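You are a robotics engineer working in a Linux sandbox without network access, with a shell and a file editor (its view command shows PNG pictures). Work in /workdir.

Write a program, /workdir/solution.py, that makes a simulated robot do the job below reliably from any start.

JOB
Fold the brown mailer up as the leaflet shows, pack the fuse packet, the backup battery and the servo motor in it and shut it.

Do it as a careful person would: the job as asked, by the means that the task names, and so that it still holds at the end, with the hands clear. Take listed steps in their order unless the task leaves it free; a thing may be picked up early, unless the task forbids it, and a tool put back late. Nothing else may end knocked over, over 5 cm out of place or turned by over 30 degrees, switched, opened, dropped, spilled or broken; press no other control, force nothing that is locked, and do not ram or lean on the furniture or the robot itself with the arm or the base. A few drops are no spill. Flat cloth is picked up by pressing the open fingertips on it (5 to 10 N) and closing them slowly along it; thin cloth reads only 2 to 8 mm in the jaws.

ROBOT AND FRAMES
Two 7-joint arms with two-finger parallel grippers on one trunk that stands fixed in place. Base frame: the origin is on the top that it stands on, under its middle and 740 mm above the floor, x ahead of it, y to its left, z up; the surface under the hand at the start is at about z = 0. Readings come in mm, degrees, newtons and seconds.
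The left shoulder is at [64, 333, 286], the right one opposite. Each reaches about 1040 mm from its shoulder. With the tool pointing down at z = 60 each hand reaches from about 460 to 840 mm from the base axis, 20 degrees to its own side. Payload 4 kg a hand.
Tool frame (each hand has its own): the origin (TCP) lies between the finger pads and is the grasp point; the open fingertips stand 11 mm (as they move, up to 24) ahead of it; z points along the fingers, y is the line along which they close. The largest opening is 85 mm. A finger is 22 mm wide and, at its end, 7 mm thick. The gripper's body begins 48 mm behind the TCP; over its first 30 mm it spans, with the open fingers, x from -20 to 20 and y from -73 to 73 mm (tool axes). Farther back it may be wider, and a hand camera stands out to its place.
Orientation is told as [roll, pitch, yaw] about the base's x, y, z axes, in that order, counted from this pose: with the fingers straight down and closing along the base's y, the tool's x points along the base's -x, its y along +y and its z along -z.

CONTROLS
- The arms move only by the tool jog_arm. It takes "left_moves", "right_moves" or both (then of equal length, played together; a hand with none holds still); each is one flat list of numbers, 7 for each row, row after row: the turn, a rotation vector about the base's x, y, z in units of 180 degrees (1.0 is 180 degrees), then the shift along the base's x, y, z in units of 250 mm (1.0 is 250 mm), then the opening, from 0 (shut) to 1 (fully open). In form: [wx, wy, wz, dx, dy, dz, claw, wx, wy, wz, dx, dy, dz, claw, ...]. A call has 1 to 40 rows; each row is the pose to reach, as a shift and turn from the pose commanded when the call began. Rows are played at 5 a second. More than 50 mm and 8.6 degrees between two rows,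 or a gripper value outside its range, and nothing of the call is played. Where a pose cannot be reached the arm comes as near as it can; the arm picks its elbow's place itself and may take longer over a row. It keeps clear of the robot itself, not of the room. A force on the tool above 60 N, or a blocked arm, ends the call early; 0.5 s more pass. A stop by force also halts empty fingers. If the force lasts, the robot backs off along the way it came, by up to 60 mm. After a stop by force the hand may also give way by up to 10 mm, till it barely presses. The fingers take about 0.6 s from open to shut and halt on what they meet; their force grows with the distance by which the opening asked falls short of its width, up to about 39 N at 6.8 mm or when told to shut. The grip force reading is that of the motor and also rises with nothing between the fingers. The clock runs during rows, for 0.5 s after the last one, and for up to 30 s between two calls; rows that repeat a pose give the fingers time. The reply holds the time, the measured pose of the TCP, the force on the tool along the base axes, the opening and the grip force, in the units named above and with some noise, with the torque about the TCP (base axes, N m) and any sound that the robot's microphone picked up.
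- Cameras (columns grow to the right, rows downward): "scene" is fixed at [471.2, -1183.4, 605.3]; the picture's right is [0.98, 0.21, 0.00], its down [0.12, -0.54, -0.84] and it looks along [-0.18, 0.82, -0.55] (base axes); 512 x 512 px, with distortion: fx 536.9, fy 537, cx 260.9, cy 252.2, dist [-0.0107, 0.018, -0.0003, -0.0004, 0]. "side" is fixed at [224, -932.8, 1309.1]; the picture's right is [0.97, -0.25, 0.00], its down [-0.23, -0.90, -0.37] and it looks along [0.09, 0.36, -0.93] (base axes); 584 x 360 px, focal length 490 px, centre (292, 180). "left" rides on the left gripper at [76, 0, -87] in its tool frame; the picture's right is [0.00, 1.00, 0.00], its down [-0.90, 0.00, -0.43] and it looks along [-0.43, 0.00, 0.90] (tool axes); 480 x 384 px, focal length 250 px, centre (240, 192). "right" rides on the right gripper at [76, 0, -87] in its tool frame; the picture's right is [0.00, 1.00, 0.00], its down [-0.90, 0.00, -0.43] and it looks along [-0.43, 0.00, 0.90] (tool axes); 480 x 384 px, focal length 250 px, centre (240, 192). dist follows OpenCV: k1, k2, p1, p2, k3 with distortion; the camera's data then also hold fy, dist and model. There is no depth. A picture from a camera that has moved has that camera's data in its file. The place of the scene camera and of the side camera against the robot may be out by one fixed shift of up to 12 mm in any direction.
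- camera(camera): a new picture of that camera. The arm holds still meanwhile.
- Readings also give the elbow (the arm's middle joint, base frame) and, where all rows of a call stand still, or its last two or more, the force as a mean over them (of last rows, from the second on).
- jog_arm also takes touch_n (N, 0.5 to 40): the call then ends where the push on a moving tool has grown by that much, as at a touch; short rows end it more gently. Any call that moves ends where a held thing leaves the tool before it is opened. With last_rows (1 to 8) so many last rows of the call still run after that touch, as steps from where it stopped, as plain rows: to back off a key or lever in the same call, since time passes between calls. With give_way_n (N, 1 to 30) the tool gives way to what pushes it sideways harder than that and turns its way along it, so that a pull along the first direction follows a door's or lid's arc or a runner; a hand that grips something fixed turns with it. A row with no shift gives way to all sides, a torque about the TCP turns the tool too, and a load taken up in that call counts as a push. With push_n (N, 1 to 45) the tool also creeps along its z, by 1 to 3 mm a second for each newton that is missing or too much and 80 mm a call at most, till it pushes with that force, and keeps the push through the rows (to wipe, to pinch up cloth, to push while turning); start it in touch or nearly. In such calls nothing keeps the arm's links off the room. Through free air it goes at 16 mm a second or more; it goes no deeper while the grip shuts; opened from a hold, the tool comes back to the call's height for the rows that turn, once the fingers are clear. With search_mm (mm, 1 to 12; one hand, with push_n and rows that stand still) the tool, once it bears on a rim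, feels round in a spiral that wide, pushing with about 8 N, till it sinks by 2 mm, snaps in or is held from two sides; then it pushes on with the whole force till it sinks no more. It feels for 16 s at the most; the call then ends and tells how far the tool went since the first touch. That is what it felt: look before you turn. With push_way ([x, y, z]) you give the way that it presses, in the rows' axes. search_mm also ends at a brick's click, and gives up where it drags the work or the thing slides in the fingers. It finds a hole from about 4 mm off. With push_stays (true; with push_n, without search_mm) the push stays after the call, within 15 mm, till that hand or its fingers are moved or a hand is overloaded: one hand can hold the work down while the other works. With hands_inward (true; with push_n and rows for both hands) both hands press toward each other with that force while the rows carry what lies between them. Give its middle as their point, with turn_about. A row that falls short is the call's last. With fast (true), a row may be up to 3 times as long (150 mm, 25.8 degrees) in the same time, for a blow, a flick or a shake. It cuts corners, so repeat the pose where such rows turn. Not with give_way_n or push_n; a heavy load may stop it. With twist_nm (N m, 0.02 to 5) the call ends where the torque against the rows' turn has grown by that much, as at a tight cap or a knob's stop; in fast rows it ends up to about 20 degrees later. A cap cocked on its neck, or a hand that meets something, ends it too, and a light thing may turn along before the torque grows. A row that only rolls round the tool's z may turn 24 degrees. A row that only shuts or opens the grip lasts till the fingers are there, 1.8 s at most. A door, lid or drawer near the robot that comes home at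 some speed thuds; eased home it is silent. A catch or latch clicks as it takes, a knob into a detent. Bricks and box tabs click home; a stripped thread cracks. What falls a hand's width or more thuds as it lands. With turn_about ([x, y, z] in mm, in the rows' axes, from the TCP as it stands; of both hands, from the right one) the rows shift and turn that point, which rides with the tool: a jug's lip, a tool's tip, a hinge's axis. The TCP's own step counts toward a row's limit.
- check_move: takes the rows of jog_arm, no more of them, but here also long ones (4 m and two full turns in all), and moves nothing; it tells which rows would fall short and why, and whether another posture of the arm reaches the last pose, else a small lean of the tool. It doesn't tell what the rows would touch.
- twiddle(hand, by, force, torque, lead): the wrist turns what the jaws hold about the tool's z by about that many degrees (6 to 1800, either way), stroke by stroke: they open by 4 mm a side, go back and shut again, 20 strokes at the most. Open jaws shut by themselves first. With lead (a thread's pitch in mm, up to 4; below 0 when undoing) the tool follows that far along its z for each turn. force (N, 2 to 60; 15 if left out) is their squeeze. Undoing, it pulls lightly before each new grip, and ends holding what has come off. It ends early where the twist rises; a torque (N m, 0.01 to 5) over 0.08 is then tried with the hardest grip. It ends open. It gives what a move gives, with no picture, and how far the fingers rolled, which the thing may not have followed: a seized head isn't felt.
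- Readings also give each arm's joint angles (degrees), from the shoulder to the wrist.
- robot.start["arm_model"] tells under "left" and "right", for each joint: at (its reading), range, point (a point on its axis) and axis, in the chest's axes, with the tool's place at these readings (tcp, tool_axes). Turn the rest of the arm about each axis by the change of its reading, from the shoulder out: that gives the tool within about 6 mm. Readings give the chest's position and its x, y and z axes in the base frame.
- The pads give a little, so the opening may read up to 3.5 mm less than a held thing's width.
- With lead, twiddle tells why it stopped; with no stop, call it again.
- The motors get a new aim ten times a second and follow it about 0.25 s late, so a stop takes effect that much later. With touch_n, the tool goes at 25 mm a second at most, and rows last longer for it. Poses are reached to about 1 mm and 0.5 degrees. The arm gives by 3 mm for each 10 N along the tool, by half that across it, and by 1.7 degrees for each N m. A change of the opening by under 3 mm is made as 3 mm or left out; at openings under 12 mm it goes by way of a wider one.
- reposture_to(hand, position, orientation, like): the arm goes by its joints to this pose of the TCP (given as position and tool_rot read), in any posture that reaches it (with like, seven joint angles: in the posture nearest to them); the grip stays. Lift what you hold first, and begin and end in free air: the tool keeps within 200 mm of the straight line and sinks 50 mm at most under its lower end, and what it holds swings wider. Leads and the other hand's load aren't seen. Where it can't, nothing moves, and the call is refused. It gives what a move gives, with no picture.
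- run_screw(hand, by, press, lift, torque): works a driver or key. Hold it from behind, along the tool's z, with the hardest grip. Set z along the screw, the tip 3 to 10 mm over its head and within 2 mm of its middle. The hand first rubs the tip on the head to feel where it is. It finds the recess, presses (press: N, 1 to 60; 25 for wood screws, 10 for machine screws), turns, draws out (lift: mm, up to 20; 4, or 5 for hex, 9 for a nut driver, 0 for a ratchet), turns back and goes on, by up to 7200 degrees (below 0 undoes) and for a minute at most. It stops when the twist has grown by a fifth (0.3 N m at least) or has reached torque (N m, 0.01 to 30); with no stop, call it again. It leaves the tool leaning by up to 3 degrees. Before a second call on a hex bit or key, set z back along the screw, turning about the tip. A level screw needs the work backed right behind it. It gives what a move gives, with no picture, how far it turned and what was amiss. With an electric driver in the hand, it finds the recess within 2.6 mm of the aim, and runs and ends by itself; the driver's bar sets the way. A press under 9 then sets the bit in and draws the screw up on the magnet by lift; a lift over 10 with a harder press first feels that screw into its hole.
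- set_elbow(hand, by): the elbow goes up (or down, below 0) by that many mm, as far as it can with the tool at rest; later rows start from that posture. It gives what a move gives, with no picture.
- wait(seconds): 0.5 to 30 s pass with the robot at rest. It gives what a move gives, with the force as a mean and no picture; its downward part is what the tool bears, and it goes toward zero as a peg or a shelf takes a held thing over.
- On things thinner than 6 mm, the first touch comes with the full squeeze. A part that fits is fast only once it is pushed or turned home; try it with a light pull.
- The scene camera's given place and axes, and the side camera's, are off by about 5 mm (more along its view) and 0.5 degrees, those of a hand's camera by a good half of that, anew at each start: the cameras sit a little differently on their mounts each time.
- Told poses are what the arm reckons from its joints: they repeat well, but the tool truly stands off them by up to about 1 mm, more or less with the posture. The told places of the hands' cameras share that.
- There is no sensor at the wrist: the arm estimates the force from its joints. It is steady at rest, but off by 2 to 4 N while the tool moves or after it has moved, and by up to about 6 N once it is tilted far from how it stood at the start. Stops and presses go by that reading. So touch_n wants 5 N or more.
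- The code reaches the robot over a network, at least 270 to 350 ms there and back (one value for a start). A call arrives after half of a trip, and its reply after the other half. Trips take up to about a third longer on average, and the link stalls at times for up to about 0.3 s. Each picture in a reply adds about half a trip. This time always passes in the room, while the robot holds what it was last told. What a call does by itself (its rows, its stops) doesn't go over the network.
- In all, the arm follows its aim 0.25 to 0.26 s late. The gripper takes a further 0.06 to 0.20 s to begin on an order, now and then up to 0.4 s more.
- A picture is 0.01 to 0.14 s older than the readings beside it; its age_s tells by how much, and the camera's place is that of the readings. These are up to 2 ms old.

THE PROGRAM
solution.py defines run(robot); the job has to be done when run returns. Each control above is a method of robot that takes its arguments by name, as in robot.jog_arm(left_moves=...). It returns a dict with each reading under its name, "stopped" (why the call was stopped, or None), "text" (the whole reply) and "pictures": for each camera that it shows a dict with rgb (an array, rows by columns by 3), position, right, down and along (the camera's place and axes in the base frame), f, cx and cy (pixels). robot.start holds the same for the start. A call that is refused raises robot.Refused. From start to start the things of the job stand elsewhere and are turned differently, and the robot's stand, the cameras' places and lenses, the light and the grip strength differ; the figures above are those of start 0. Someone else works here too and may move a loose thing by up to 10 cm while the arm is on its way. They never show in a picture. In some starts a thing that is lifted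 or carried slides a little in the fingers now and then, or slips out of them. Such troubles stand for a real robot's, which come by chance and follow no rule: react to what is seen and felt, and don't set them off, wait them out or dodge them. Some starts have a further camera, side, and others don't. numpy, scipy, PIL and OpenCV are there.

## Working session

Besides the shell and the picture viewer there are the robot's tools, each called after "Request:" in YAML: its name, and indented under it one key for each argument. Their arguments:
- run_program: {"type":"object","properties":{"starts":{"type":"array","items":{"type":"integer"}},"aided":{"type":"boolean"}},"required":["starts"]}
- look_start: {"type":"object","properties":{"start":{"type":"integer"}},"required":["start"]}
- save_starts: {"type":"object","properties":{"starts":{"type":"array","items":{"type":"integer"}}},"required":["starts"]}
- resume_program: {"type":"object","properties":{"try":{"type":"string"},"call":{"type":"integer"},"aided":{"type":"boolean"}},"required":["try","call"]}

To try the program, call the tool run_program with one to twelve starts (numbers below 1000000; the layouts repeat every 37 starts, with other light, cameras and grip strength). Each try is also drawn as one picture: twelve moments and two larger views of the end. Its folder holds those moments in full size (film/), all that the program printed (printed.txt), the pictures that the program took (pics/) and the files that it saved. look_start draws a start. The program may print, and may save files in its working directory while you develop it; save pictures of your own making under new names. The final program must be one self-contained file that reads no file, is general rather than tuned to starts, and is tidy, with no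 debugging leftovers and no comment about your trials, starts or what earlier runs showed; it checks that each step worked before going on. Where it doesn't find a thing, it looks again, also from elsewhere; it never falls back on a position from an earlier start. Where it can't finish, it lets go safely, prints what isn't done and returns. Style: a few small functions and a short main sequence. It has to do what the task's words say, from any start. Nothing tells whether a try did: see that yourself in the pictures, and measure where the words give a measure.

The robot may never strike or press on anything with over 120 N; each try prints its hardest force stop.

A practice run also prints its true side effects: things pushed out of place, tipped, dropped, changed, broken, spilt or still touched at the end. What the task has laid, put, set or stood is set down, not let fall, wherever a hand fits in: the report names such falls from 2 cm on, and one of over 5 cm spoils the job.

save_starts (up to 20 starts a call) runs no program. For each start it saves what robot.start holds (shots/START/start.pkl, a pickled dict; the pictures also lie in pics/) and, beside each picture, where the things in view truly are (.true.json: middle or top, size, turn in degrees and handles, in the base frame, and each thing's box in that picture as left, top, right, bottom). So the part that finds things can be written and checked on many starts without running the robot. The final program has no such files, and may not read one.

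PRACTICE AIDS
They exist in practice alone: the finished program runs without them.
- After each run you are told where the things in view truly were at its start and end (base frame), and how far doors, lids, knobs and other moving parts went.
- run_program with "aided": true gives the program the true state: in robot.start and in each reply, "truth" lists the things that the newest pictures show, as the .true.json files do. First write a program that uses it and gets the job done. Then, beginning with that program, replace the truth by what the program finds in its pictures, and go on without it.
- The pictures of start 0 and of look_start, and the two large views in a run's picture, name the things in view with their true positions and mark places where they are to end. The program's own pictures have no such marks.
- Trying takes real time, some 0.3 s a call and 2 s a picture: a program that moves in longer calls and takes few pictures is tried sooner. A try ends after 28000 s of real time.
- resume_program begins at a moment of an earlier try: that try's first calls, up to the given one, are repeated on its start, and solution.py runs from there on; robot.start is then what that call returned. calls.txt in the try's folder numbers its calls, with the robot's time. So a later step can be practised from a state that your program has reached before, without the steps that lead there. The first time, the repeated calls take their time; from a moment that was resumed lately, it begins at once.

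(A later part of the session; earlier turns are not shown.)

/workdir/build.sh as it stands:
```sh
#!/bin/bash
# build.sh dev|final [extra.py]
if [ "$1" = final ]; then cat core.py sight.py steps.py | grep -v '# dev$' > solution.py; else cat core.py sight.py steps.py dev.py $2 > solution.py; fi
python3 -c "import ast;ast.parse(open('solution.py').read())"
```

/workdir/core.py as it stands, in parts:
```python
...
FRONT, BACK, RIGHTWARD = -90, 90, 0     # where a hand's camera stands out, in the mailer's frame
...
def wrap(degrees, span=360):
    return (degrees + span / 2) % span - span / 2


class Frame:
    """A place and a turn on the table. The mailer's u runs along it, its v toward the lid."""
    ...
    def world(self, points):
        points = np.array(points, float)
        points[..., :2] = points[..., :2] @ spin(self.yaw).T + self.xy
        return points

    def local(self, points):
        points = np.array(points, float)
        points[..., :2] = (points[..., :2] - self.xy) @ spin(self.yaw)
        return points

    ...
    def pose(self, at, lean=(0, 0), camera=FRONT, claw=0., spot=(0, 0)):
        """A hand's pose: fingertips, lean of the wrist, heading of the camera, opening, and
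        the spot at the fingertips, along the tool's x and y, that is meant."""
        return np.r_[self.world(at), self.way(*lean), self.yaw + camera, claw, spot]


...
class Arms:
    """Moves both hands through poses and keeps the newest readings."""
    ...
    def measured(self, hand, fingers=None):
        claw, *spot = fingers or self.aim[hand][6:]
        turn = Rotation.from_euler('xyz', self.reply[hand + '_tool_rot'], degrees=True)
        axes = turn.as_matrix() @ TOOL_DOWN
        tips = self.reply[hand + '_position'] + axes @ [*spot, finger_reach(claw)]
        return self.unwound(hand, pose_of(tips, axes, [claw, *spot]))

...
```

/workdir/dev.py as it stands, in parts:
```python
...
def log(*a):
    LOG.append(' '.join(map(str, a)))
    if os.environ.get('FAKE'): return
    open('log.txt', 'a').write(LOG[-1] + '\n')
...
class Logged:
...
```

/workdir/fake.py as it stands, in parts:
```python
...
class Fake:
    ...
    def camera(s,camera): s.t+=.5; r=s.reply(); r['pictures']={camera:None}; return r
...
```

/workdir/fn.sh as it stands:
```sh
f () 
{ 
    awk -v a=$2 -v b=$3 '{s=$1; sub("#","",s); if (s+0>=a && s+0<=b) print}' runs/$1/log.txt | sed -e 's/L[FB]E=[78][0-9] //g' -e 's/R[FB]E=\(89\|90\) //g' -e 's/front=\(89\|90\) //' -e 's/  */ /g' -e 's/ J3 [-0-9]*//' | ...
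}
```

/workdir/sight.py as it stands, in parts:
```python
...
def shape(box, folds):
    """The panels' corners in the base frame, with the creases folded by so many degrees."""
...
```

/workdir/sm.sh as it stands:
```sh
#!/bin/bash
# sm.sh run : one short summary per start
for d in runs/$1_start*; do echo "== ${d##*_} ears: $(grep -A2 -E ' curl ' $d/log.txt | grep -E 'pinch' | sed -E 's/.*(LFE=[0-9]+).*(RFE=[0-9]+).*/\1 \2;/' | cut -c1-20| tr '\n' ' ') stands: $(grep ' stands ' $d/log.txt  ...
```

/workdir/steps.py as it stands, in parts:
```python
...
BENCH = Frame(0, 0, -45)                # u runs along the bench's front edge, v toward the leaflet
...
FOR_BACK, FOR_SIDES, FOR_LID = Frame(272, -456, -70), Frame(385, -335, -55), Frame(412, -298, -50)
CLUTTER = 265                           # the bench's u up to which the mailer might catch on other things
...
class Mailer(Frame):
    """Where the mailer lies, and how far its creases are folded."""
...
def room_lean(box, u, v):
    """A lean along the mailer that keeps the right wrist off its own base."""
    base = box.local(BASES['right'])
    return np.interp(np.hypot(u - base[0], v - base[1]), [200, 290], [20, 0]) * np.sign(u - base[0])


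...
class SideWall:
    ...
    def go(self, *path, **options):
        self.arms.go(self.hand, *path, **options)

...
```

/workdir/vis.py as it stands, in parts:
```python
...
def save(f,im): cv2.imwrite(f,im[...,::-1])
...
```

```bash
cd /workdir && ./sm.sh 083 | cut -c1-230; tail -22 runs/083_start51/log.txt | sed -e 's/|.*|//' -e 's/  */ /g' | cut -c1-330; tail -22 runs/083_start51/joints.txt
```

```text
== start46 ears: LFE=81 RFE=82; LFE=81 RFE=90;  stands: 4111  wing:  conf:  lid  minshare 0.43 0.48 0.55 
#83 t216 AGAIN what=raising the back wall 
#107 t284 AGAIN what=raising the back wall 
#129 t349 AGAIN what=raising the back wall 
#257 t676 AGAIN what=locking the left wall 
#272 t715 AGAIN what=locking the left wall 
#285 t750 TROUBLE what=locking the left wall why=a hand was held up (stopped in row 9 (right hand): the arm was blocked; the commanded pose is now the
#300 t778 AGAIN what=locking the left wall 
#327 t845 AGAIN what=locking the left wall 
#341 t882 AGAIN what=locking the left wall 
== start51 ears: LFE=72 RFE=83; LFE=72 RFE=90;  stands: 4117 3898  wing: [ 4 -3 -1] 9.2  conf: 1991  lid  minshare 0.7 0.73 0.75 
#255 t611 TROUBLE what=folding the tuck why=a hand was held up (stopped in row 6 (left hand): the arm was blocked (upper arm on something outside); th
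== start71 ears: LFE=82 RFE=77; LFE=82 RFE=90;  stands: 3908 3918  wing: [1 3 2] 8.0 [-4  0 -1] 7.1  conf: 1952 817 1488  lid 90  minshare 0.7 0.72 0.74 
#196 t492 AGAIN what=locking the left wall 
== start72 ears: LFE=80 RFE=82; LFE=79 RFE=90;  stands: 3979 3975  wing: [ 0 -2 -2] 9.6 [-6 -1  2] 7.0  conf: 1774 570 1721  lid 90  minshare 0.66 0.68 0.73 
#220 t534 AGAIN what=packing the servo motor 
== start73 ears: LFE=79 RFE=78; LFE=79 RFE=90;  stands: 3997 3796  wing: [ 1 -1  0] 9.9 [-1  0  0] 9.7  conf: 1546 288 1804  lid 90  minshare 0.71 0.73 0.74 
== start83 ears:  stands:  wing:  conf:  lid  minshare 0.35 0.36 0.36 
#73 t190 AGAIN what=raising the back wall 
#97 t259 AGAIN what=raising the back wall 
#125 t333 TROUBLE what=raising the back wall why=the mailer does not look as it should 
#140 t359 AGAIN what=raising the back wall 
#148 t371 TROUBLE what=raising the back wall why=the mailer does not look as it should 
#163 t392 AGAIN what=raising the back wall 
#171 t405 TROUBLE what=raising the back wall why=the mailer does not look as it should 
#186 t428 AGAIN what=raising the back wall 
== start9 ears:  stands:  wing:  conf:  lid  minshare 0.66 0.69 0.7 
#73 t194 AGAIN what=raising the back wall 
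#95 t260 AGAIN what=raising the back wall 
#117 t323 AGAIN what=raising the back wall 
#139 t387 AGAIN what=raising the back wall 
#161 t453 AGAIN what=raising the back wall 
 #260 jog_arm ['hardest press of base, trunk or arm so far: 43 N']
 #261 jog_arm ['hardest press of base, trunk or arm so far: 43 N']
 #262 jog_arm ['hardest press of base, trunk or arm so far: 43 N']
 #263 jog_arm ['hardest press of base, trunk or arm so far: 43 N']
 #264 jog_arm ['hardest press of base, trunk or arm so far: 43 N']
 #265 jog_arm ['hardest press of base, trunk or arm so far: 43 N']
 #266 jog_arm ['hardest press of base, trunk or arm so far: 43 N']
 #267 jog_arm ['hardest press of base, trunk or arm so far: 43 N']
 #268 jog_arm ['right hand out of reach, approached as far as the arm can: row 13 (row 13: joint 6, 7 at its end (1 is at the shoulder); short by 4.0 mm and 8.0 degrees)', 'hardest press of base, trunk or arm so far: 43 N']
 #269 jog_arm ['hardest press of base, trunk or arm so far: 43 N']
 #270 jog_arm ['hardest press of base, trunk or arm so far: 43 N']
 #271 jog_arm ['hardest press of base, trunk or arm so far: 43 N']
 #272 jog_arm ['hardest press of base, trunk or arm so far: 43 N']
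 #273 jog_arm ['hardest press of base, trunk or arm so far: 43 N']
 #274 jog_arm ['hardest press of base, trunk or arm so far: 43 N']
 #275 jog_arm ['hardest press of base, trunk or arm so far: 43 N']
 #276 jog_arm ['hardest press of base, trunk or arm so far: 43 N']
 #277 jog_arm ['hardest press of base, trunk or arm so far: 43 N']
 #278 jog_arm ['hardest press of base, trunk or arm so far: 43 N']
 #279 jog_arm ['hardest press of base, trunk or arm so far: 43 N']
 #280 jog_arm ['hardest press of base, trunk or arm so far: 43 N']
end
259 [16, 27, -53, 123, -52, -19, 55] [238, 286, 664] [-62, 64, -84, 98, -137, -84, 99] [226, -667, 475]
260 [16, 27, -53, 123, -52, -19, 55] [239, 285, 664] [-62, 54, -92, 85, -148, -98, 101] [204, -633, 541]
261 [16, 27, -53, 123, -52, -19, 55] [239, 285, 664] [-82, 46, -106, 94, -136, -98, 112] [90, -627, 583]
262 [19, 21, -48, 121, -59, -13, 58] [203, 289, 680] [-82, 46, -106, 94, -136, -98, 112] [90, -627, 583]
263 [72, 8, -5, 100, 7, 64, -35] [82, 279, 703] [-82, 46, -106, 94, -136, -98, 112] [90, -627, 583]
264 [72, 8, -5, 100, 7, 64, -35] [82, 278, 703] [-82, 46, -106, 94, -136, -98, 112] [90, -627, 583]
265 [72, 8, -5, 100, 7, 64, -35] [82, 278, 703] [-82, 46, -106, 94, -136, -98, 112] [90, -626, 584]
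266 [72, 8, -5, 100, 7, 64, -35] [82, 278, 703] [-82, 46, -106, 94, -136, -98, 112] [90, -626, 584]
267 [72, 8, -5, 100, 6, 64, -34] [82, 279, 703] [-82, 46, -106, 94, -136, -98, 112] [90, -626, 584]
268 [72, 8, -5, 100, 6, 64, -34] [82, 278, 703] [-75, 69, -138, 95, -124, -118, 175] [145, -713, 438]
269 [72, 8, -5, 100, 6, 64, -34] [82, 278, 703] [-75, 69, -138, 95, -124, -118, 175] [145, -712, 440]
270 [72, 8, -5, 100, 6, 64, -34] [82, 278, 703] [-75, 69, -138, 95, -124, -118, 175] [145, -712, 440]
271 [72, 8, -5, 99, 6, 64, -34] [82, 279, 703] [-75, 69, -138, 95, -124, -118, 175] [145, -712, 440]
272 [72, 8, -5, 99, 6, 64, -34] [82, 279, 703] [-75, 69, -138, 95, -124, -118, 175] [145, -712, 440]
273 [72, 8, -5, 99, 6, 64, -34] [82, 279, 703] [-75, 69, -138, 95, -124, -118, 175] [145, -712, 440]
274 [72, 8, -5, 99, 6, 64, -34] [82, 279, 703] [-82, 45, -105, 94, -136, -98, 113] [87, -623, 587]
275 [72, 8, -5, 99, 6, 64, -34] [82, 279, 703] [-82, 45, -106, 94, -136, -98, 113] [87, -623, 587]
276 [72, 8, -5, 100, 7, 64, -35] [82, 278, 703] [-82, 45, -106, 94, -136, -98, 113] [87, -623, 587]
277 [72, 8, -5, 100, 7, 64, -35] [82, 278, 703] [-82, 45, -106, 94, -136, -98, 113] [87, -623, 587]
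278 [72, 8, -5, 100, 7, 64, -35] [82, 278, 703] [-82, 45, -105, 94, -136, -98, 113] [89, -623, 587]
279 [72, 8, -5, 100, 7, 64, -35] [82, 278, 703] [-82, 45, -105, 94, -136, -98, 113] [89, -623, 587]
280 [72, 8, -5, 100, 7, 64, -34] [82, 279, 703] [-82, 45, -105, 94, -136, -98, 113] [89, -623, 587]
```

View /workdir/runs/083_start51/film.png

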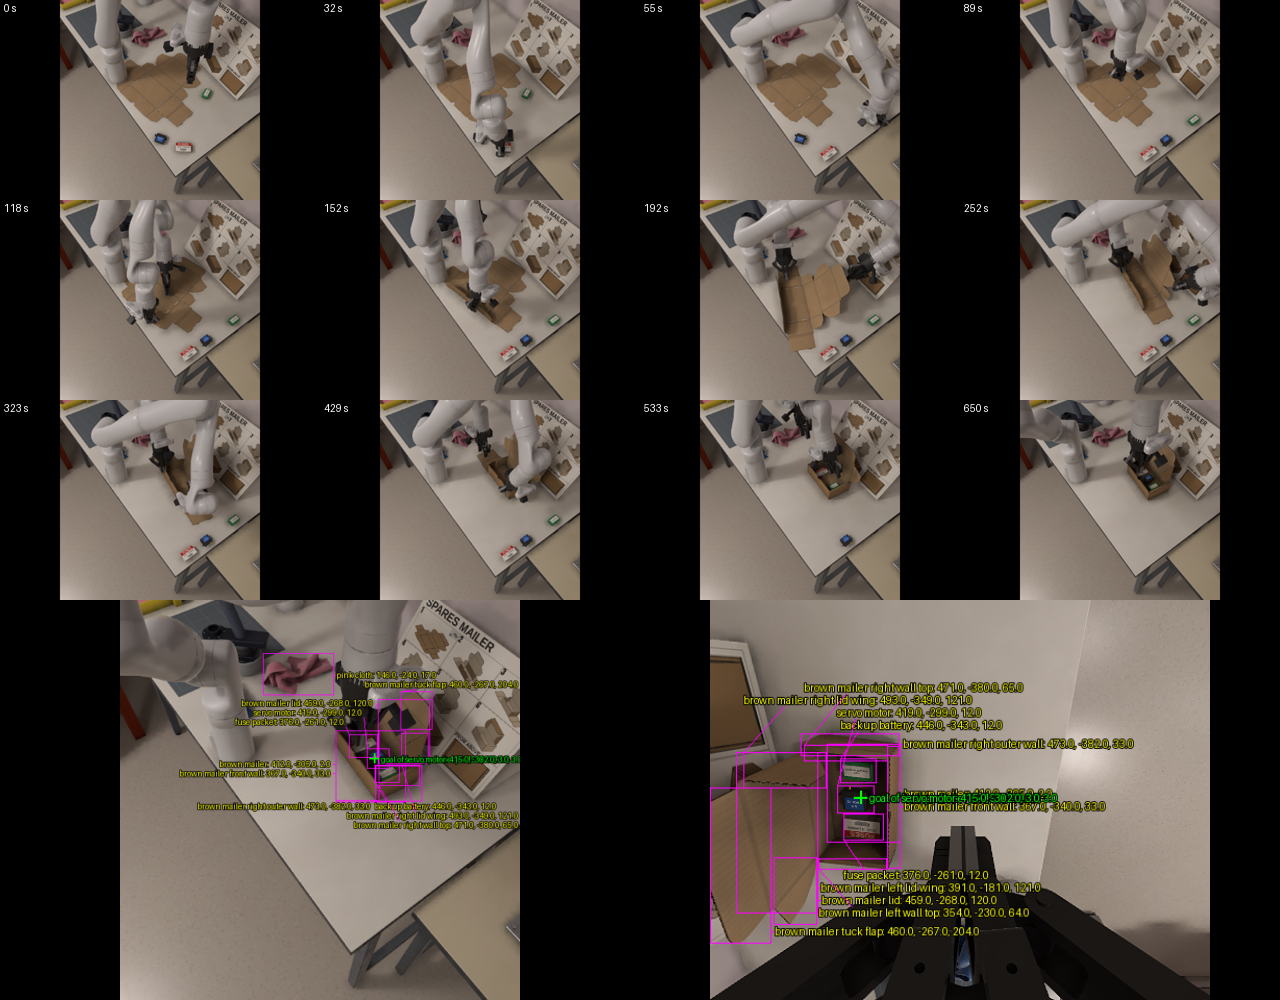

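```bash
cd /workdir && awk '$1>=228 && $1<=258' runs/083_start51/joints.txt; . ./fn.sh; f 083_start51 228 257 330; echo; grep -n "fold_tuck\| tuck err" runs/083_start73/log.txt | cut -c1-60; n=$(grep " tuck err" runs/083_start73/log.txt | sed -E 's/#([0-9]+).*/\1/'); awk -v n=$n '$1>=n-24 && $1<=n+2' runs/083_start73/joints.txt
```

```text
228 [89, 28, 27, 103, -13, 32, 83] [71, 128, 655] [-68, 60, -54, 88, -138, -53, 51] [189, -666, 503]
229 [89, 28, 26, 103, -13, 32, 83] [71, 128, 655] [-67, 62, -52, 88, -136, -50, 50] [197, -672, 489]
230 [89, 28, 26, 103, -13, 32, 83] [71, 128, 655] [-67, 61, -52, 88, -136, -50, 50] [195, -672, 491]
231 [89, 28, 26, 103, -13, 32, 83] [71, 128, 655] [-40, 29, -49, 131, -140, -23, 0] [209, -467, 655]
232 [89, 28, 26, 103, -13, 32, 83] [71, 128, 655] [-20, 35, -23, 134, -126, -7, -13] [285, -418, 630]
233 [89, 28, 26, 103, -13, 32, 83] [71, 128, 655] [-19, 36, -22, 134, -126, -6, -13] [288, -416, 629]
234 [89, 28, 26, 103, -13, 32, 83] [71, 128, 655] [-44, 28, -56, 128, -144, -29, 2] [195, -473, 658]
235 [89, 28, 26, 103, -13, 32, 83] [71, 128, 655] [-56, 25, -66, 127, -150, -35, 9] [151, -480, 668]
237 [89, 28, 26, 103, -13, 32, 83] [71, 128, 655] [-67, 23, -73, 130, -154, -36, 15] [113, -479, 676]
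239 [89, 28, 26, 103, -13, 32, 83] [71, 128, 655] [-56, 59, -84, 76, -136, -97, 109] [248, -632, 511]
240 [90, 57, 40, 79, -45, 37, 14] [67, -24, 513] [-56, 58, -84, 76, -136, -97, 109] [248, -632, 511]
241 [90, 56, 40, 80, -45, 37, 14] [66, -22, 516] [-56, 58, -84, 76, -136, -97, 109] [248, -632, 511]
242 [90, 56, 40, 80, -45, 37, 14] [66, -22, 516] [-32, 80, -78, 42, -142, -108, 114] [407, -556, 362]
243 [90, 56, 40, 80, -45, 37, 13] [65, -23, 515] [-44, 79, -80, 69, -147, -97, 104] [349, -624, 369]
244 [90, 56, 40, 80, -45, 37, 13] [66, -23, 516] [-43, 79, -80, 69, -147, -97, 104] [352, -621, 369]
245 [90, 56, 40, 80, -45, 37, 14] [66, -22, 516] [-43, 74, -78, 61, -136, -99, 112] [345, -614, 409]
246 [90, 56, 40, 80, -45, 37, 14] [66, -22, 516] [-55, 59, -85, 77, -135, -92, 106] [258, -629, 506]
247 [90, 56, 40, 80, -45, 37, 14] [66, -22, 516] [-50, 44, -87, 102, -135, -79, 82] [236, -557, 594]
249 [90, 56, 40, 80, -45, 37, 14] [66, -22, 516] [-56, 59, -83, 75, -136, -98, 110] [251, -632, 509]
250 [105, 35, 50, 104, -36, 37, 12] [3, 94, 629] [-56, 59, -83, 75, -136, -98, 110] [251, -632, 509]
251 [105, 35, 50, 104, -36, 37, 12] [3, 94, 629] [-66, 23, -73, 129, -153, -37, 14] [116, -482, 674]
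253 [105, 35, 50, 104, -36, 37, 12] [3, 94, 630] [-60, 71, -77, 107, -129, -73, 93] [250, -677, 431]
254 [105, 35, 50, 104, -36, 37, 12] [3, 94, 629] [-60, 70, -78, 107, -129, -72, 92] [246, -677, 434]
255 [19, 32, -52, 121, -51, -23, 55] [267, 267, 647] [-60, 70, -78, 108, -129, -72, 92] [245, -678, 433]
256 [19, 32, -52, 121, -51, -23, 55] [267, 267, 647] [-60, 70, -78, 107, -129, -72, 92] [245, -678, 435]
257 [19, 32, -52, 121, -51, -23, 55] [267, 267, 647] [-62, 64, -84, 98, -137, -84, 99] [225, -667, 476]
258 [19, 32, -52, 120, -51, -23, 56] [267, 265, 647] [-62, 64, -84, 98, -137, -84, 99] [226, -667, 476]
#230 t549 gripped name=servo motor gap=36.0
#232 t557 set name=servo motor gap=36.0 z=8.48
#236 t562 inspect err[2.2 0.4 0.3] share=0.94 | back=89 LFE=90 LIW=86 LWT=94 RIW=93 RWT=86
#236 t562 packed err[ -9.1 -13.8 2. ] name=servo motor score=0.56
#238 t564 inspect err[1.9 0.8 0.3] share=0.95 | LFE=90 LIW=86 LWT=94 RIW=93 RWT=86
#241 t574 pinch gap=2.8 | back=89 LBE=90 LFE=90 LIW=86 LOW=90 LWT=94 RIW=93
#244 t584 wing err[ 2. -0.6 0.3] | LBE=90 LFE=90 LIW=86 LOW=90 LWT=93 RLW=171 RWT=86 | r [ 57 57 112] F[ 4 -3 -1] gap 9.2
#248 t591 confirm err[ 2.8 -1.2 -0.7] margin=1991.35 | back=90 LBE=90 LFE=90 LIW=86 LOW=90 LWT=93 RLW=98
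#252 t600 inspect err[1.9 1.2 1. ] share=0.94 | LFE=90 LIW=86 LWT=93 RIW=94 RLW=98 RWT=86
#254 t606 pinch gap=2.8 | back=89 LWT=93 RIW=94 RLW=98 ROW=90 RWT=86
 #255 jog_arm ['the left upper arm leant on something, up to 50 N', 'hardest press of base, trunk or arm so far: 43 N', 'stopped in row 6 (left hand): the arm was blocked (upper arm on something outside); the commanded pose is now the measured one']
#255 t611 TROUBLE what=folding the tuck why=a hand was held up (stopped in row 6 (left hand): the arm was blocked (upper arm on something outside); the commanded pose is now the measured one) | back=89 RIW=94 RLW=98 ROW=90 RWT=86
 #256 jog_arm ['hardest press of base, trunk or arm so far: 43 N']
 #257 jog_arm ['hardest press of base, trunk or arm so far: 43 N']

105:#240 t583 tuck err[ 3.7  0.6 -0.2]  | front=90 LLW=-16 L
216 [109, 38, 61, 104, 134, -42, -68] [-16, 79, 615] [25, 38, 37, 134, -82, 30, -59] [298, -224, 617]
217 [109, 38, 61, 104, 134, -42, -68] [-17, 79, 615] [38, 24, 52, 130, -49, 38, -90] [200, -229, 670]
218 [109, 38, 61, 104, 134, -42, -68] [-16, 79, 615] [44, 18, 59, 129, -39, 41, -98] [163, -243, 685]
220 [109, 38, 61, 104, 134, -42, -68] [-16, 79, 615] [44, 13, 62, 132, -34, 40, -97] [136, -269, 695]
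222 [109, 38, 61, 104, 134, -42, -68] [-16, 79, 615] [-2, 37, 36, 77, -25, 88, -12] [314, -344, 621]
223 [98, 65, 62, 80, 112, -50, -155] [15, -51, 458] [-2, 37, 36, 77, -25, 87, -12] [314, -343, 621]
224 [98, 65, 62, 80, 112, -50, -155] [12, -50, 461] [-2, 37, 36, 77, -25, 87, -12] [314, -344, 621]
225 [98, 65, 62, 80, 112, -50, -155] [12, -50, 461] [-6, 66, 25, 44, -42, 110, -28] [442, -378, 455]
226 [99, 65, 62, 80, 112, -50, -155] [12, -50, 461] [-4, 57, 25, 69, -38, 102, -17] [414, -359, 512]
227 [99, 65, 62, 80, 112, -50, -155] [12, -50, 461] [-3, 57, 25, 69, -39, 102, -17] [414, -355, 512]
228 [98, 65, 62, 80, 112, -50, -155] [12, -50, 461] [-6, 56, 29, 62, -34, 96, -17] [407, -370, 520]
229 [98, 65, 62, 80, 112, -50, -155] [13, -50, 461] [0, 36, 34, 78, -28, 84, -14] [310, -336, 624]
230 [98, 65, 62, 80, 112, -50, -155] [12, -50, 461] [29, 18, 38, 103, -12, 63, -38] [182, -269, 684]
232 [98, 65, 62, 80, 112, -50, -155] [12, -50, 461] [-2, 37, 36, 77, -25, 88, -11] [315, -346, 620]
233 [114, 42, 67, 104, 127, -46, -154] [-46, 64, 594] [-2, 37, 36, 77, -25, 88, -11] [314, -345, 621]
234 [114, 42, 67, 104, 127, -46, -154] [-46, 64, 595] [44, 13, 62, 132, -33, 40, -99] [136, -269, 695]
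236 [114, 42, 67, 104, 127, -46, -154] [-46, 64, 595] [2, 42, 29, 108, -34, 60, -3] [347, -327, 594]
237 [114, 42, 67, 104, 127, -46, -154] [-46, 64, 595] [2, 42, 29, 108, -33, 61, -3] [346, -328, 595]
238 [98, 69, 51, 129, -16, -81, -47] [14, -62, 431] [2, 42, 29, 108, -33, 61, -3] [346, -328, 595]
239 [98, 70, 52, 130, -15, -82, -47] [16, -64, 428] [2, 42, 29, 108, -33, 61, -3] [346, -328, 595]
240 [104, 81, 51, 126, -26, -79, 76] [-30, -76, 348] [2, 42, 29, 108, -34, 60, -3] [344, -329, 596]
241 [92, 65, 34, 127, -22, -85, 41] [51, -53, 459] [2, 42, 29, 108, -34, 60, -3] [344, -328, 596]
242 [54, 28, -13, 89, 7, 50, -17] [178, 177, 660] [2, 42, 29, 108, -34, 60, -3] [345, -328, 596]
```

```bash
cd /workdir && cat > post.py <<'E'
import sys,glob,re,numpy as np
runs=[d for p in sys.argv[1].split(',') for d in sorted(glob.glob('runs/%s_start*'%p))]
tags=sys.argv[2].split(',')
for d in runs:
    J={}
    for l in open(d+'/joints.txt'):
        n=int(l.split()[0]); v=[list(map(int,x.split(','))) for x in re.findall(r'\[([^\]]*)\]',l)]; J[n]=v
    out=[]; seen={}
    for l in open(d+'/log.txt'):
        m=re.match(r'#(\d+) t\d+ (\w+)',l)
        if not m: continue
        t=m[2]; n=int(m[1]); seen[t]=seen.get(t,0)+1
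        for T in tags:
            name,k,h=T.split(':')
            if name==t and int(k)==seen[t]:
                while n not in J: n-=1
                j=J[n][0 if h=='l' else 2]; out.append('%s %4d%4d%5d%4d'%(h,j[0],j[2],j[4],j[5]))
    print(d[5:].replace('start',''),' |'.join(out))
E
python3 post.py 079,080,083 bent:1:l,ear:2:l,ear:4:l,swing:1:l,swing:2:l,stands:2:l,wing:1:l,tuck:1:l; echo;  python3 post.py 079,080,083 bent:1:r,ear:2:r,ear:4:r,swing:1:r,swing:2:r,stands:2:r,wing:1:r,tuck:1:r
```

```text
079_54 l   72  -2   16  28 |l  100  38   48   4 |l   68  -7   24  29 |l   68  -6   22  31 |l   57 -32   26 103 |l   61 -13   23  34 |l   75  10    0  29 |l  103  47  -28 -79
079_56 l   75   4    8  26 |l  102  40   43   2 |l   69  -6   24  27 |l   68  -7   24  30 |l   57 -33   26 103 |l   61 -13   24  34 |l   74   9    0  30 |l  104  50  -26 -78
079_57 l   76   4    8  26 |l  102  40   38   4 |l   72  -3   20  28 |l   71  -3   19  29 |l   58 -30   24 103 |l   61 -13   24  34 |l   75   9    1  30 |l  104  46  -28 -78
079_58 l   74   2   11  27 |l  101  40   41   4 |l   69  -5   22  28 |l   69  -5   21  28 |l   57 -32   25 103 |l   61 -12   24  34 |l   75  10    0  29 |l  103  48  -28 -78
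079_59 l   73   1   12  27 |l  100  39   48   3 |l   67  -8   26  29 |l   66 -10   26  30 |l   57 -35   28 103 |l  109  62  134 -43 |l   99  62  113 -49 |l  103  48  -27 -79
079_60 l   76   4    8  26 |l  102  39   48   4 |l   68  -8   26  28 |l   67  -9   27  28 |l   57 -35   28 102 |l  109  61  134 -43 |l   99  62  112 -50 |l  104  50  -27 -79
079_61 l   66 -12   32  31 |l   82   9   90  25 |l   99  53  119 -42 |l   99  53  119 -43 |l   70  43  139-105 |l  109  60  135 -42 |l   99  62  112 -49 |l  103  48  -27 -79
079_62 l   75   3   10  27 |l  100  37   46   6 |l   68  -6   23  28 |l   68  -7   24  28 |l   57 -33   26 102 |l  110  62  133 -43 |l   99  62  113 -49 |l  103  47  -28 -78
080_63 l   76   5    6  25 |l  100  38   42   5 |l   68  -6   22  30 |l   69  -5   21  29 |l   58 -32   25 103 |l   62 -12   23  34 |l   75  10    0  30 |l  104  46  -28 -77
080_64 l   73   1   13  27 |l  102  41   43   2 |l   67  -8   26  29 |l   66 -10   27  29 |l   57 -36   29 102 |l  108  59  136 -42 |l   98  60  114 -49 |l  103  50  -25 -80
080_65 l   74   2   12  27 |l  102  39   41   5 |l   71  -4   21  29 |l   71  -4   21  29 |l   57 -31   24 101 |l   62 -12   23  33 |l   75  10    0  29 |l  104  47  -28 -78
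080_66 l   75   4    7  26 |l  102  40   43   2 |l   69  -5   21  28 |l   68  -6   20  28 |l   58 -32   26 104 |l   61 -12   22  34 |l   74  10   -1  29 |l  102  47  -26 -80
080_67 l   74   1   13  27 |l  102  40   45   2 |l   68  -8   25  29 |l   67  -8   26  28 |l   57 -34   27 103 |l  109  60  135 -42 |l   99  62  112 -49 |l  103  49  -26 -80
080_68 l   76   4    8  26 |l   91  21  -94 -17 |l  100  52  -60  41 |l  100  51  -60  40 |l   68  30  -29 103 |l   86  23   -9  32 |l   90  38  -41  35 |l   84  19  -25 -92
080_69 l   76   5    7  26 |l  102  40   43   3 |l   69  -6   24  27 |l   68  -7   25  28 |l   57 -33   26 103 |l  110  62  133 -43 |l   99  61  114 -49 |l  104  46  -29 -78
080_70 l   76   5    7  26 |l   99  37   44   6 |l   68  -7   23  30 |l   67  -8   24  30 |l   57 -33   27 102 |l  109  60  134 -42 |l   99  61  114 -49 |l  104  47  -29 -78
083_46 l   74   1   12  28 |l  100  37   44   6 |l   70  -5   22  28 |l   70  -4   21  28 |l   58 -31   25 103
083_51 l   75   3    9  26 |l   91  21  -86 -16 |l   99  51  -61  41 |l   98  51  -61  42 |l   68  32  -31 103 |l   89  27  -13  32 |l   90  40  -45  37
083_71 l   74   1   12  27 |l  102  40   46   3 |l   69  -7   26  29 |l   68  -8   27  29 |l   57 -35   28 103 |l  110  61  136 -43 |l   98  59  116 -47 |l  104  45  -29 -78
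083_72 l   72  -2   17  27 |l  102  40   40   2 |l   68  -6   22  28 |l   68  -6   21  28 |l   57 -32   26 102 |l   61 -12   22  34 |l   75  10   -1  30 |l  103  48  -27 -78
083_73 l   70  -4   22  28 |l  101  39   43   4 |l   68  -8   26  29 |l   67  -9   26  29 |l   57 -35   28 103 |l  109  61  134 -42 |l   99  62  112 -50 |l  104  51  -26 -79
083_83 
083_9 

079_54 r   -4  25  -33 116 |r   -8  27  -31  59 |r  -10  37  -58  84 |r   43  67  -41  35 |r    0  28  -32  61 |r   44  62  -32  40 |r   -4  24  -38 101 |r    1  28  -33  60
079_56 r   -6  16  -27 113 |r  -14  16  -25  55 |r  -14  27  -54  77 |r   36  56  -29  30 |r   -3  25  -30  60 |r   38  55  -30  39 |r   -3  25  -38 101 |r    2  30  -34  60
079_57 r   -5  19  -28 113 |r  -11  22  -28  56 |r  -13  31  -55  79 |r   42  62  -33  31 |r   -1  28  -32  61 |r   42  60  -32  40 |r   -3  26  -38 102 |r    1  29  -33  59
079_58 r   -8  11  -25 113 |r  -17  12  -22  54 |r  -17  23  -51  75 |r   36  52  -24  29 |r   -6  21  -27  59 |r   32  47  -28  38 |r   -4  22  -37 101 |r    0  27  -32  59
079_59 r   -5  21  -31 116 |r  -10  23  -29  58 |r  -12  32  -56  81 |r   42  64  -36  33 |r   -4  24  -29  60 |r   36  52  -30  39 |r   -3  25  -38 101 |r    2  29  -34  60
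079_60 r   -2  26  -33 114 |r   -6  28  -32  58 |r   -8  38  -59  83 |r   47  70  -42  35 |r   -2  26  -31  61 |r   40  56  -31  39 |r   -4  24  -38 101 |r    2  29  -33  60
079_61 r   -6  18  -29 115 |r  -12  20  -26  57 |r  -13  30  -55  80 |r   39  59  -33  32 |r   -2  26  -31  61 |r   40  57  -30  39 |r  -42 -79 -148 -98 |r  -58 -76 -130 -72
079_62 r   -5  20  -29 115 |r  -11  22  -28  57 |r  -12  32  -56  80 |r   42  62  -35  33 |r   -3  25  -30  60 |r   38  55  -31  39 |r   -4  23  -37 101 |r    0  27  -32  60
080_63 r   -6  17  -28 112 |r  -15  18  -25  57 |r  -16  29  -54  79 |r   37  58  -31  30 |r   -3  25  -30  61 |r   38  55  -30  38 |r   -4  25  -38 101 |r    1  29  -33  59
080_64 r  -13   0  -18 111 |r  -27  -1  -13  52 |r  -25  11  -44  68 |r   27  39  -11  27 |r  -13  10  -20  57 |r   19  31  -23  36 |r   -7  18  -35  99 |r   -4  21  -29  57
080_65 r   -6  16  -27 113 |r  -14  17  -25  56 |r  -15  27  -53  77 |r   38  56  -28  30 |r   -4  23  -28  59 |r   35  51  -29  38 |r   -4  24  -37 101 |r    1  29  -33  60
080_66 r   -5  20  -30 114 |r  -10  23  -28  57 |r  -12  33  -56  80 |r   42  63  -36  33 |r   -1  29  -32  61 |r   45  63  -33  40 |r   -4  25  -39 101 |r    1  30  -34  60
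080_67 r   -4  21  -30 114 |r  -11  23  -29  57 |r  -12  33  -56  81 |r   42  63  -36  33 |r   -3  24  -30  60 |r   38  54  -30  39 |r   -4  24  -38 101 |r    1  29  -34  59
080_68 r   -6  15  -26 112 |r  -15  16  -24  55 |r  -16  26  -52  76 |r   39  57  -28  28 |r   -5  23  -28  60 |r   35  50  -28  38 |r   -3  26  -38 102 |r    1  30  -34  60
080_69 r   -6  15  -27 112 |r  -15  16  -24  54 |r  -15  27  -53  76 |r   39  56  -27  30 |r   -3  25  -30  60 |r   38  54  -30  39 |r   -3  25  -38 102 |r    2  29  -33  60
080_70 r  -10   6  -22 110 |r  -22   8  -18  55 |r  -22  18  -47  73 |r   30  46  -19  28 |r   -9  15  -24  58 |r   26  40  -26  37 |r   -6  18  -34  99 |r   -5  20  -28  57
083_46 r   -2  27  -34 116 |r   -6  29  -32  59 |r   -9  37  -58  84 |r   44  67  -40  34 |r   -1  28  -32  62
083_51 r   -5  20  -30 114 |r  -11  22  -28  56 |r  -12  33  -57  80 |r   44  65  -35  32 |r   -1  28  -32  60 |r   43  61  -32  40 |r  -43 -80 -147 -97
083_71 r   -4  23  -32 114 |r   -8  27  -31  58 |r  -10  36  -58  83 |r   44  68  -40  34 |r   -1  28  -32  61 |r   45  64  -33  40 |r   -4  24  -37 101 |r    1  29  -33  59
083_72 r   -3  26  -34 116 |r   -7  29  -32  59 |r  -10  36  -58  83 |r   45  68  -40  35 |r   -1  28  -32  61 |r   44  61  -32  39 |r   -3  25  -38 101 |r    2  29  -33  60
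083_73 r   -4  21  -30 114 |r   -9  25  -29  57 |r  -10  35  -57  82 |r   43  65  -38  33 |r   -3  25  -30  61 |r   39  55  -30  38 |r   -3  25  -39 102 |r    2  29  -34  60
083_83 
083_9 
```

```bash
cd /workdir && awk '$1>=192 && $1<=228' runs/083_start51/joints.txt | sed -E 's/^([0-9]+) \[[^]]*\] \[[^]]*\]/\1/' | tr -d ',' | paste - - ; . ./fn.sh; f 083_start51 192 228 110 | sed 's/|.*//'; echo; awk '$1>=192 && $1<=228' runs/079_start61/joints.txt | sed -E 's/^([0-9]+) \[[^]]*\] \[[^]]*\]/\1/' | tr -d ',' | head -0; grep -n "" runs/079_start61/joints.txt | awk '{print $1,$17+0}' | awk '$2<12 {printf "%s:%s ",$1,$2}' | cut -c1-300
```

```text
192 [-1 42 28 106 -32 61 -3] [346 -343 594]	193 [-1 43 28 106 -32 61 -3] [347 -343 594]
194 [-1 43 28 106 -32 61 -3] [347 -343 594]	195 [-8 44 30 76 -26 85 -10] [352 -379 585]
196 [43 12 61 132 -32 40 -99] [132 -274 697]	198 [42 17 57 130 -38 40 -98] [159 -253 687]
200 [-23 44 47 86 -46 71 -54] [330 -453 584]	202 [-24 52 43 91 -53 62 -48] [362 -475 540]
203 [-25 54 42 91 -54 60 -46] [369 -483 527]	204 [-25 54 42 91 -54 60 -46] [368 -483 528]
205 [22 31 44 128 -53 52 -81] [265 -255 646]	206 [20 40 38 131 -69 47 -68] [320 -245 606]
207 [20 40 38 131 -69 46 -68] [321 -244 605]	208 [28 27 47 127 -49 54 -89] [234 -248 660]
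209 [40 16 55 130 -37 39 -99] [157 -258 689]	211 [40 16 55 130 -37 39 -100] [157 -258 689]
213 [1 48 45 77 -47 69 -86] [377 -331 562]	215 [-1 56 41 80 -53 61 -79] [410 -341 520]
216 [-1 58 40 81 -55 58 -76] [417 -345 509]	217 [-1 57 40 81 -54 58 -76] [416 -345 510]
218 [30 22 32 140 -70 7 -72] [200 -255 676]	219 [-11 35 -19 138 -55 -20 -86] [296 -382 630]
220 [-11 36 -19 138 -54 -20 -86] [297 -383 629]	221 [-16 19 -23 134 -123 -16 -18] [189 -372 684]
222 [-52 22 -60 128 -157 -32 16] [147 -455 678]	224 [-51 22 -60 127 -157 -34 16] [149 -456 677]
226 [-56 66 -70 61 -129 -94 136] [263 -653 464]	228 [-68 60 -54 88 -138 -53 51] [189 -666 503]
#197 t484 inspect err[1.8 1.1 0.3] share=0.94 
#197 t484 stands margin=3898.69 
#199 t486 inspect err[1.8 0.7 0.3] share=0.95 
#199 t486 packed err[ 265.4 -139.4 -84. ] name=fuse packet score=0.01
#201 t490 sight err[-0.7 -2.4 0. ] name=fuse packet score=0.71
#204 t497 gripped name=fuse packet gap=36.0
#206 t505 set name=fuse packet gap=36.0 z=11.83
#210 t510 inspect err[2.1 0.2 0.3] share=0.94 
#210 t510 packed err[-1.2 -2.2 0. ] name=fuse packet score=0.62
#212 t512 inspect err[1.9 0.5 0.3] share=0.95 
#212 t512 packed name=backup battery score=0
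#214 t516 sight err[ 3.1 -2.4 0. ] name=backup battery score=0.75
#217 t521 gripped name=backup battery gap=32.8
#219 t529 set name=backup battery gap=32.8 z=12.93
#223 t534 inspect err[2.3 0.4 0.3] share=0.95 
#223 t534 packed err[ 0.5 -3.7 0. ] name=backup battery score=0.77
#225 t536 inspect err[2.1 0.4 0.3] share=0.96 
#225 t536 packed err[-313.2 204.9 -89. ] name=servo motor score=0.22
#227 t541 sight err[-9.2 4.6 1. ] name=servo motor score=0.83

38:46:10 227:260:7 228:261:-20 229:262:-20 230:263:-18 231:264:-33 232:266:-34 233:268:-65 234:270:-53 235:271:-50 236:272:-50 237:273:-23 238:274:-7 239:275:-6 240:276:-29 241:277:-35 242:279:-35 243:281:-97 244:282:-97 245:283:-97 246:284:-107 247:285:-98 248:286:-98 249:287:-99 250:288:-92 251:28
```

```bash
cd /workdir && tail -1 runs/083_start73/joints.txt; tail -1 runs/083_start72/joints.txt; for s in 46 83 9; do grep -m1 pinch runs/083_start$s/log.txt | cut -c1-40; done; python3 - <<'E'
from PIL import Image
W=Image.new('RGB',(1440,768))
import glob
for i,s in enumerate((46,83,9)):
    fs=sorted(glob.glob('runs/083_start%d/pics/*_right.png'%s))
    print([f[-13:-10] for f in fs][:12])
    W.paste(Image.open(fs[1]).convert('RGB'),(i*480,0))
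    W.paste(Image.open(fs[10]).convert('RGB'),(i*480,384))
W.save('v/a.png')
E
```

```text
287 [54, 9, -26, 99, 11, 65, -39] [101, 283, 702] [-19, 7, 11, 96, -1, 78, -14] [108, -352, 703]
303 [57, 9, -22, 99, 10, 64, -37] [98, 282, 702] [-20, 7, 11, 96, -1, 77, -15] [106, -352, 704]
#58 t142 pinch gap=2.8 | front=90 LFE=-1
#48 t117 pinch gap=2.8 | front=90 LFE=-1
#48 t122 pinch gap=2.7 | front=90 LFE=-1
['000', '006', '009', '011', '014', '025', '036', '039', '051', '054', '073', '075']
['000', '006', '009', '011', '014', '025', '037', '040', '058', '060', '069', '096']
['000', '007', '009', '012', '015', '026', '038', '041', '059', '061', '070', '097']
```

View /workdir/v/a.png

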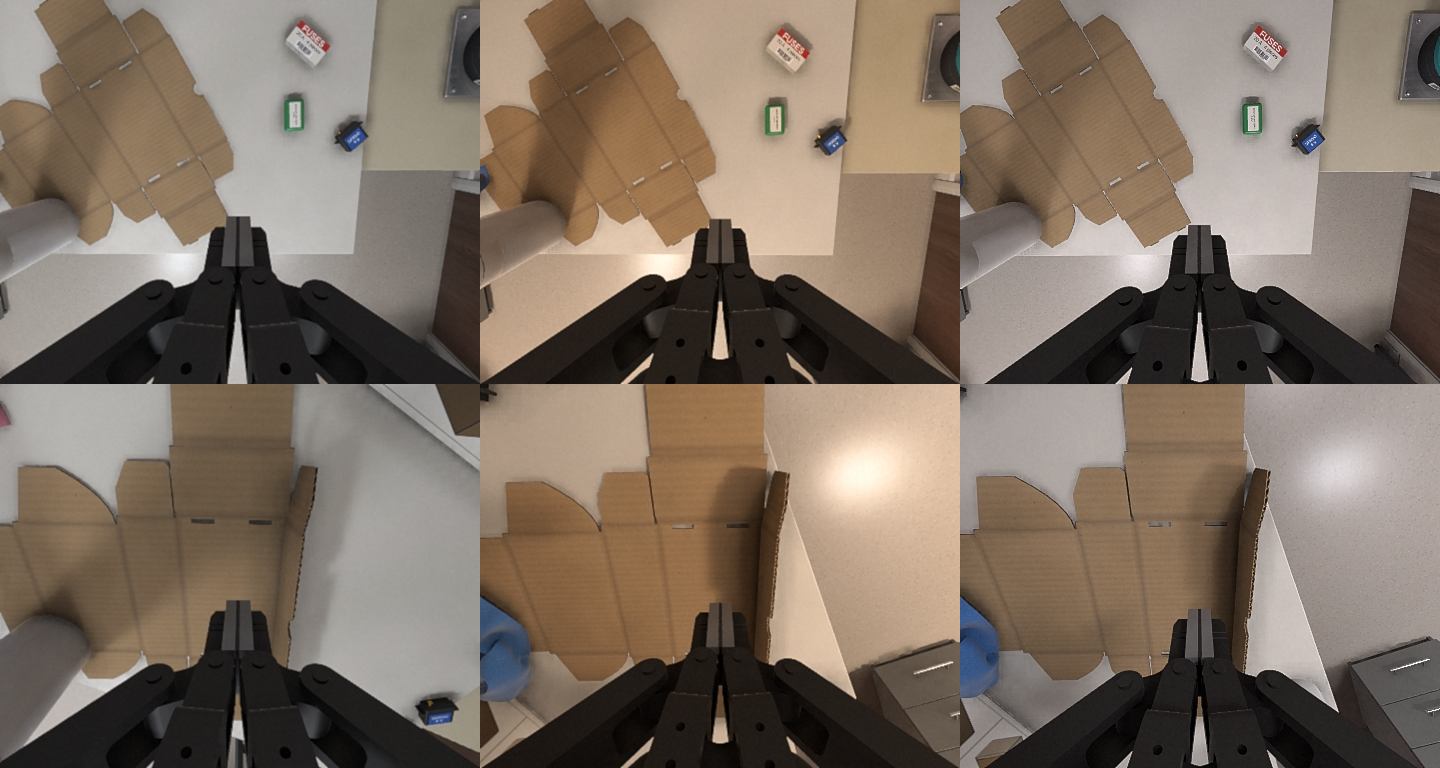

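```bash
cd /workdir && cat > x1.py <<'E'

def run(robot):
    robot = Logged(robot)
    arms = Arms(robot)
    box = Mailer(Frame(306, -327, 74)); box.folds = {'front': 90}
    arms.aim['right'] = arms.measured('right', [0, 0, 0])
    def grip(frame, z, claw):
        return frame.pose((65, -57.5, z), (room_lean(frame, 65, -57.5), 0), RIGHTWARD, claw)
    def shot(tag):
        r = robot.camera(camera='side')
        cv2.imwrite('s_%s.png' % tag, r['pictures']['side']['rgb'][..., ::-1])
        log(tag, [(t['name'], t['centre']) for t in r['truth'] if 'cloth' in t['name'] or t['name'] == 'brown mailer'])
    goal = FOR_BACK
    def on_the_way(share):
        frame = Frame(*drawn + (goal.xy - drawn) * min(1, share * max(1, abs(turn) / 60)), box.yaw + turn * share)
        short = CLUTTER - BENCH.local(np.vstack(shape(frame, box.folds)))[:, 0].min()
        return Frame(*frame.xy + BENCH.way(max(0, short), 0), frame.yaw)
    turn = wrap(goal.yaw - box.yaw)
    drawn = BENCH.world([BENCH.local(goal.xy)[0], BENCH.local(box.xy)[1]])
    way = [on_the_way(share) for share in np.linspace(0, 1, int(abs(turn) // 6) + 2)]
    shot('0')
    arms.go('right', grip(way[0], 38, 0), step=2)
    shot('1')
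    for i, part in enumerate((way[1:4], way[4:8], way[8:13], way[13:])):
        arms.go('right', *[grip(f, 38, 0) for f in part], step=25)
        shot(str(i + 2))
E
./build.sh dev x1.py; cat > crop.py <<'E'
import sys,glob
from PIL import Image
fs=sorted(glob.glob(sys.argv[1]+'/s_*.png')); box=eval(sys.argv[2])
W=Image.new('RGB',(1080,720))
for i,f in enumerate(fs[:6]):
    W.paste(Image.open(f).convert('RGB').crop(box).resize((360,360),Image.LANCZOS),(i%3*360,i//3*360))
W.save('v/a.png')
E
```

```text
(no output)
```

Request:
resume_program:
  try: "runs/073_start46"
  call: 48
  aided: true

```text
start 46: the program ran to its end; ended at 149 s after 12 calls; force stops 0; side effects: screen cloth was pushed out of place; spares mailer front is still touched; picture: runs/084_start46/film.png
truly, at the start (base frame, mm): brown mailer middle [307.0, -325.0, 2.0], turned 74.0 degrees; fuse packet middle [594.0, -437.0, 9.0], turned -83.0 degrees; brown mailer inside top [303.0, -324.0, 3.0], turned 74.0 degrees; backup battery middle [504.0, -503.0, 9.0], turned -132.0 degrees; servo motor middle [550.0, -596.0, 9.0], turned -3.0 degrees; leaflet middle [593.0, -135.0, 133.0], turned -45.0 degrees; brown mailer left front ear middle [358.0, -465.0, 2.0], turned to 0.0 degrees (shut 90.0, open 0.0); brown mailer left inner wall middle [253.0, -517.0, 2.0], turned to 0.0 degrees (shut 90.0, open 0.0); brown mailer right inner wall middle [361.0, -134.0, 2.0], turned to 0.0 degrees (shut 90.0, open 0.0); brown mailer left wall top middle [262.0, -484.0, 2.0], turned to 0.0 degrees (shut 90.0, open 0.0); brown mailer left outer wall middle [271.0, -450.0, 2.0], turned to -0.0 degrees (shut 90.0, open 0.0); model arm hand middle [820.0, -682.0, 270.0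], turned to -0.0 degrees (shut -15.0, open 90.0); brown mailer right wall top middle [352.0, -167.0, 2.0], turned to 0.0 degrees (shut 90.0, open 0.0); brown mailer right front ear middle [424.0, -233.0, 2.0], turned to 0.0 degrees (shut 90.0, open 0.0); model arm forearm middle [820.0, -670.0, 213.0], turned to -0.0 degrees (shut -15.0, open 95.0); brown mailer right outer wall middle [342.0, -200.0, 2.0], turned to -0.0 degrees (shut 90.0, open 0.0)
truly, at the end (base frame, mm): brown mailer middle [272.0, -454.0, 7.0], turned -70.0 degrees; fuse packet middle [646.0, -487.0, 9.0], turned -135.0 degrees; brown mailer inside top [275.0, -453.0, 9.0], turned -70.0 degrees; backup battery middle [485.0, -648.0, 9.0], turned -135.0 degrees; servo motor middle [550.0, -596.0, 9.0], turned -3.0 degrees; brown mailer right front ear middle [254.0, -590.0, 30.0], turned to -12.9 degrees (shut 90.0, open 0.0); brown mailer front wall middle [218.0, -476.0, 38.0], turned to 89.8 degrees (shut 90.0, open 0.0); brown mailer right outer wall middle [317.0, -576.0, 2.0], turned to 3.3 degrees (shut 90.0, open 0.0); brown mailer right wall top middle [329.0, -608.0, 2.0], turned to 0.0 degrees (shut 90.0, open 0.0); brown mailer right inner wall middle [341.0, -640.0, 2.0], turned to -0.0 degrees (shut 90.0, open 0.0); brown mailer right back ear middle [396.0, -536.0, 2.0], turned to 2.8 degrees (shut 90.0, open 0.0); brown mailer back wall middle [355.0, -423.0, 7.0], turned to 0.1 degrees (shut 90.0, open 0.0); brown mailer left front ear middle [171.0, -365.0, 44.0], turned to -12.9 degrees (shut 90.0, open 0.0); brown mailer left inner wall middle [203.0, -267.0, 18.0], turned to -0.0 degrees (shut 90.0, open 0.0); brown mailer left wall top middle [214.0, -299.0, 16.0],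 turned to 0.0 degrees (shut 90.0, open 0.0); brown mailer left outer wall middle [226.0, -332.0, 14.0], turned to 0.0 degrees (shut 90.0, open 0.0)
truly, parts that move: brown mailer left front ear turns from 90 (shut) to 0 (open) degrees: 0 at the start, -12.9 to 0 on the way, -12.9 at the end; brown mailer left inner wall turns from 90 (shut) to 0 (open) degrees: 0 at the start, 0 to 0 on the way, -0 at the end; brown mailer right inner wall turns from 90 (shut) to 0 (open) degrees: 0 at the start, 0 to 0 on the way, -0 at the end; brown mailer left wall top turns from 90 (shut) to 0 (open) degrees: 0 at the start, 0 to 0 on the way, 0 at the end; brown mailer left outer wall turns from 90 (shut) to 0 (open) degrees: -0 at the start, -0 to -0 on the way, 0 at the end; model arm hand turns from -15 (shut) to 90 (open) degrees: -0 at the start, -0 to -0 on the way, -0 at the end; brown mailer right wall top turns from 90 (shut) to 0 (open) degrees: 0 at the start, 0 to 0 on the way, 0 at the end; brown mailer right front ear turns from 90 (shut) to 0 (open) degrees: 0 at the start, -12.9 to 0 on the way, -12.9 at the end
```

```bash
cd /workdir && python3 crop.py runs/084_start46 "(290,40,490,240)"; cat runs/084_start46/log.txt | cut -c1-200
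```

```text
0 [('brown mailer', [306.0, -324.0, 2.0]), ('pink cloth', [146.0, -24.0, 17.0])]
1 [('brown mailer', [378.0, -400.0, 2.0]), ('pink cloth', [146.0, -24.0, 17.0])]
2 [('brown mailer', [361.0, -431.0, 2.0]), ('pink cloth', [146.0, -24.0, 17.0])]
3 [('brown mailer', [330.0, -463.0, 2.0])]
4 [('brown mailer', [282.0, -468.0, 2.0]), ('blue cloth', [101.0, -197.0, 16.0])]
5 [('brown mailer', [272.0, -454.0, 7.0])]
```

View /workdir/v/a.png

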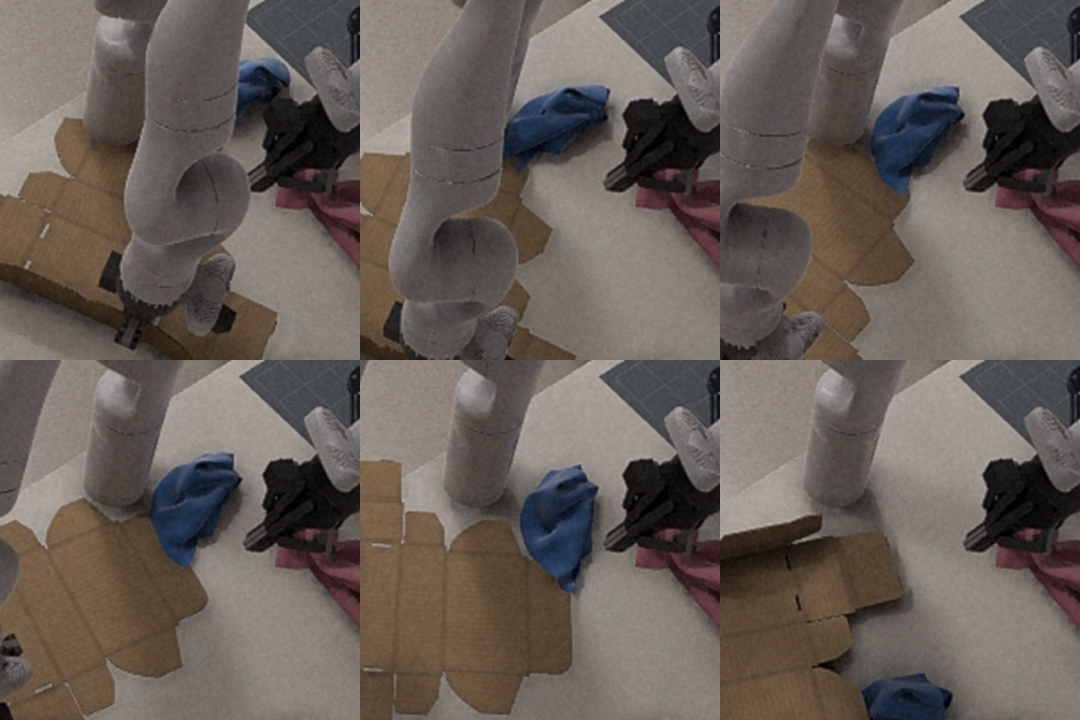

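```bash
cd /workdir && sed -i "s/arms.go('right', grip(way\[0\], 38, 0), step=2)/arms.go('right', grip(way[0], 38, 0), step=140, fast=True, rest=2)/" x1.py && ./build.sh dev x1.py
```

```text
(no output)
```

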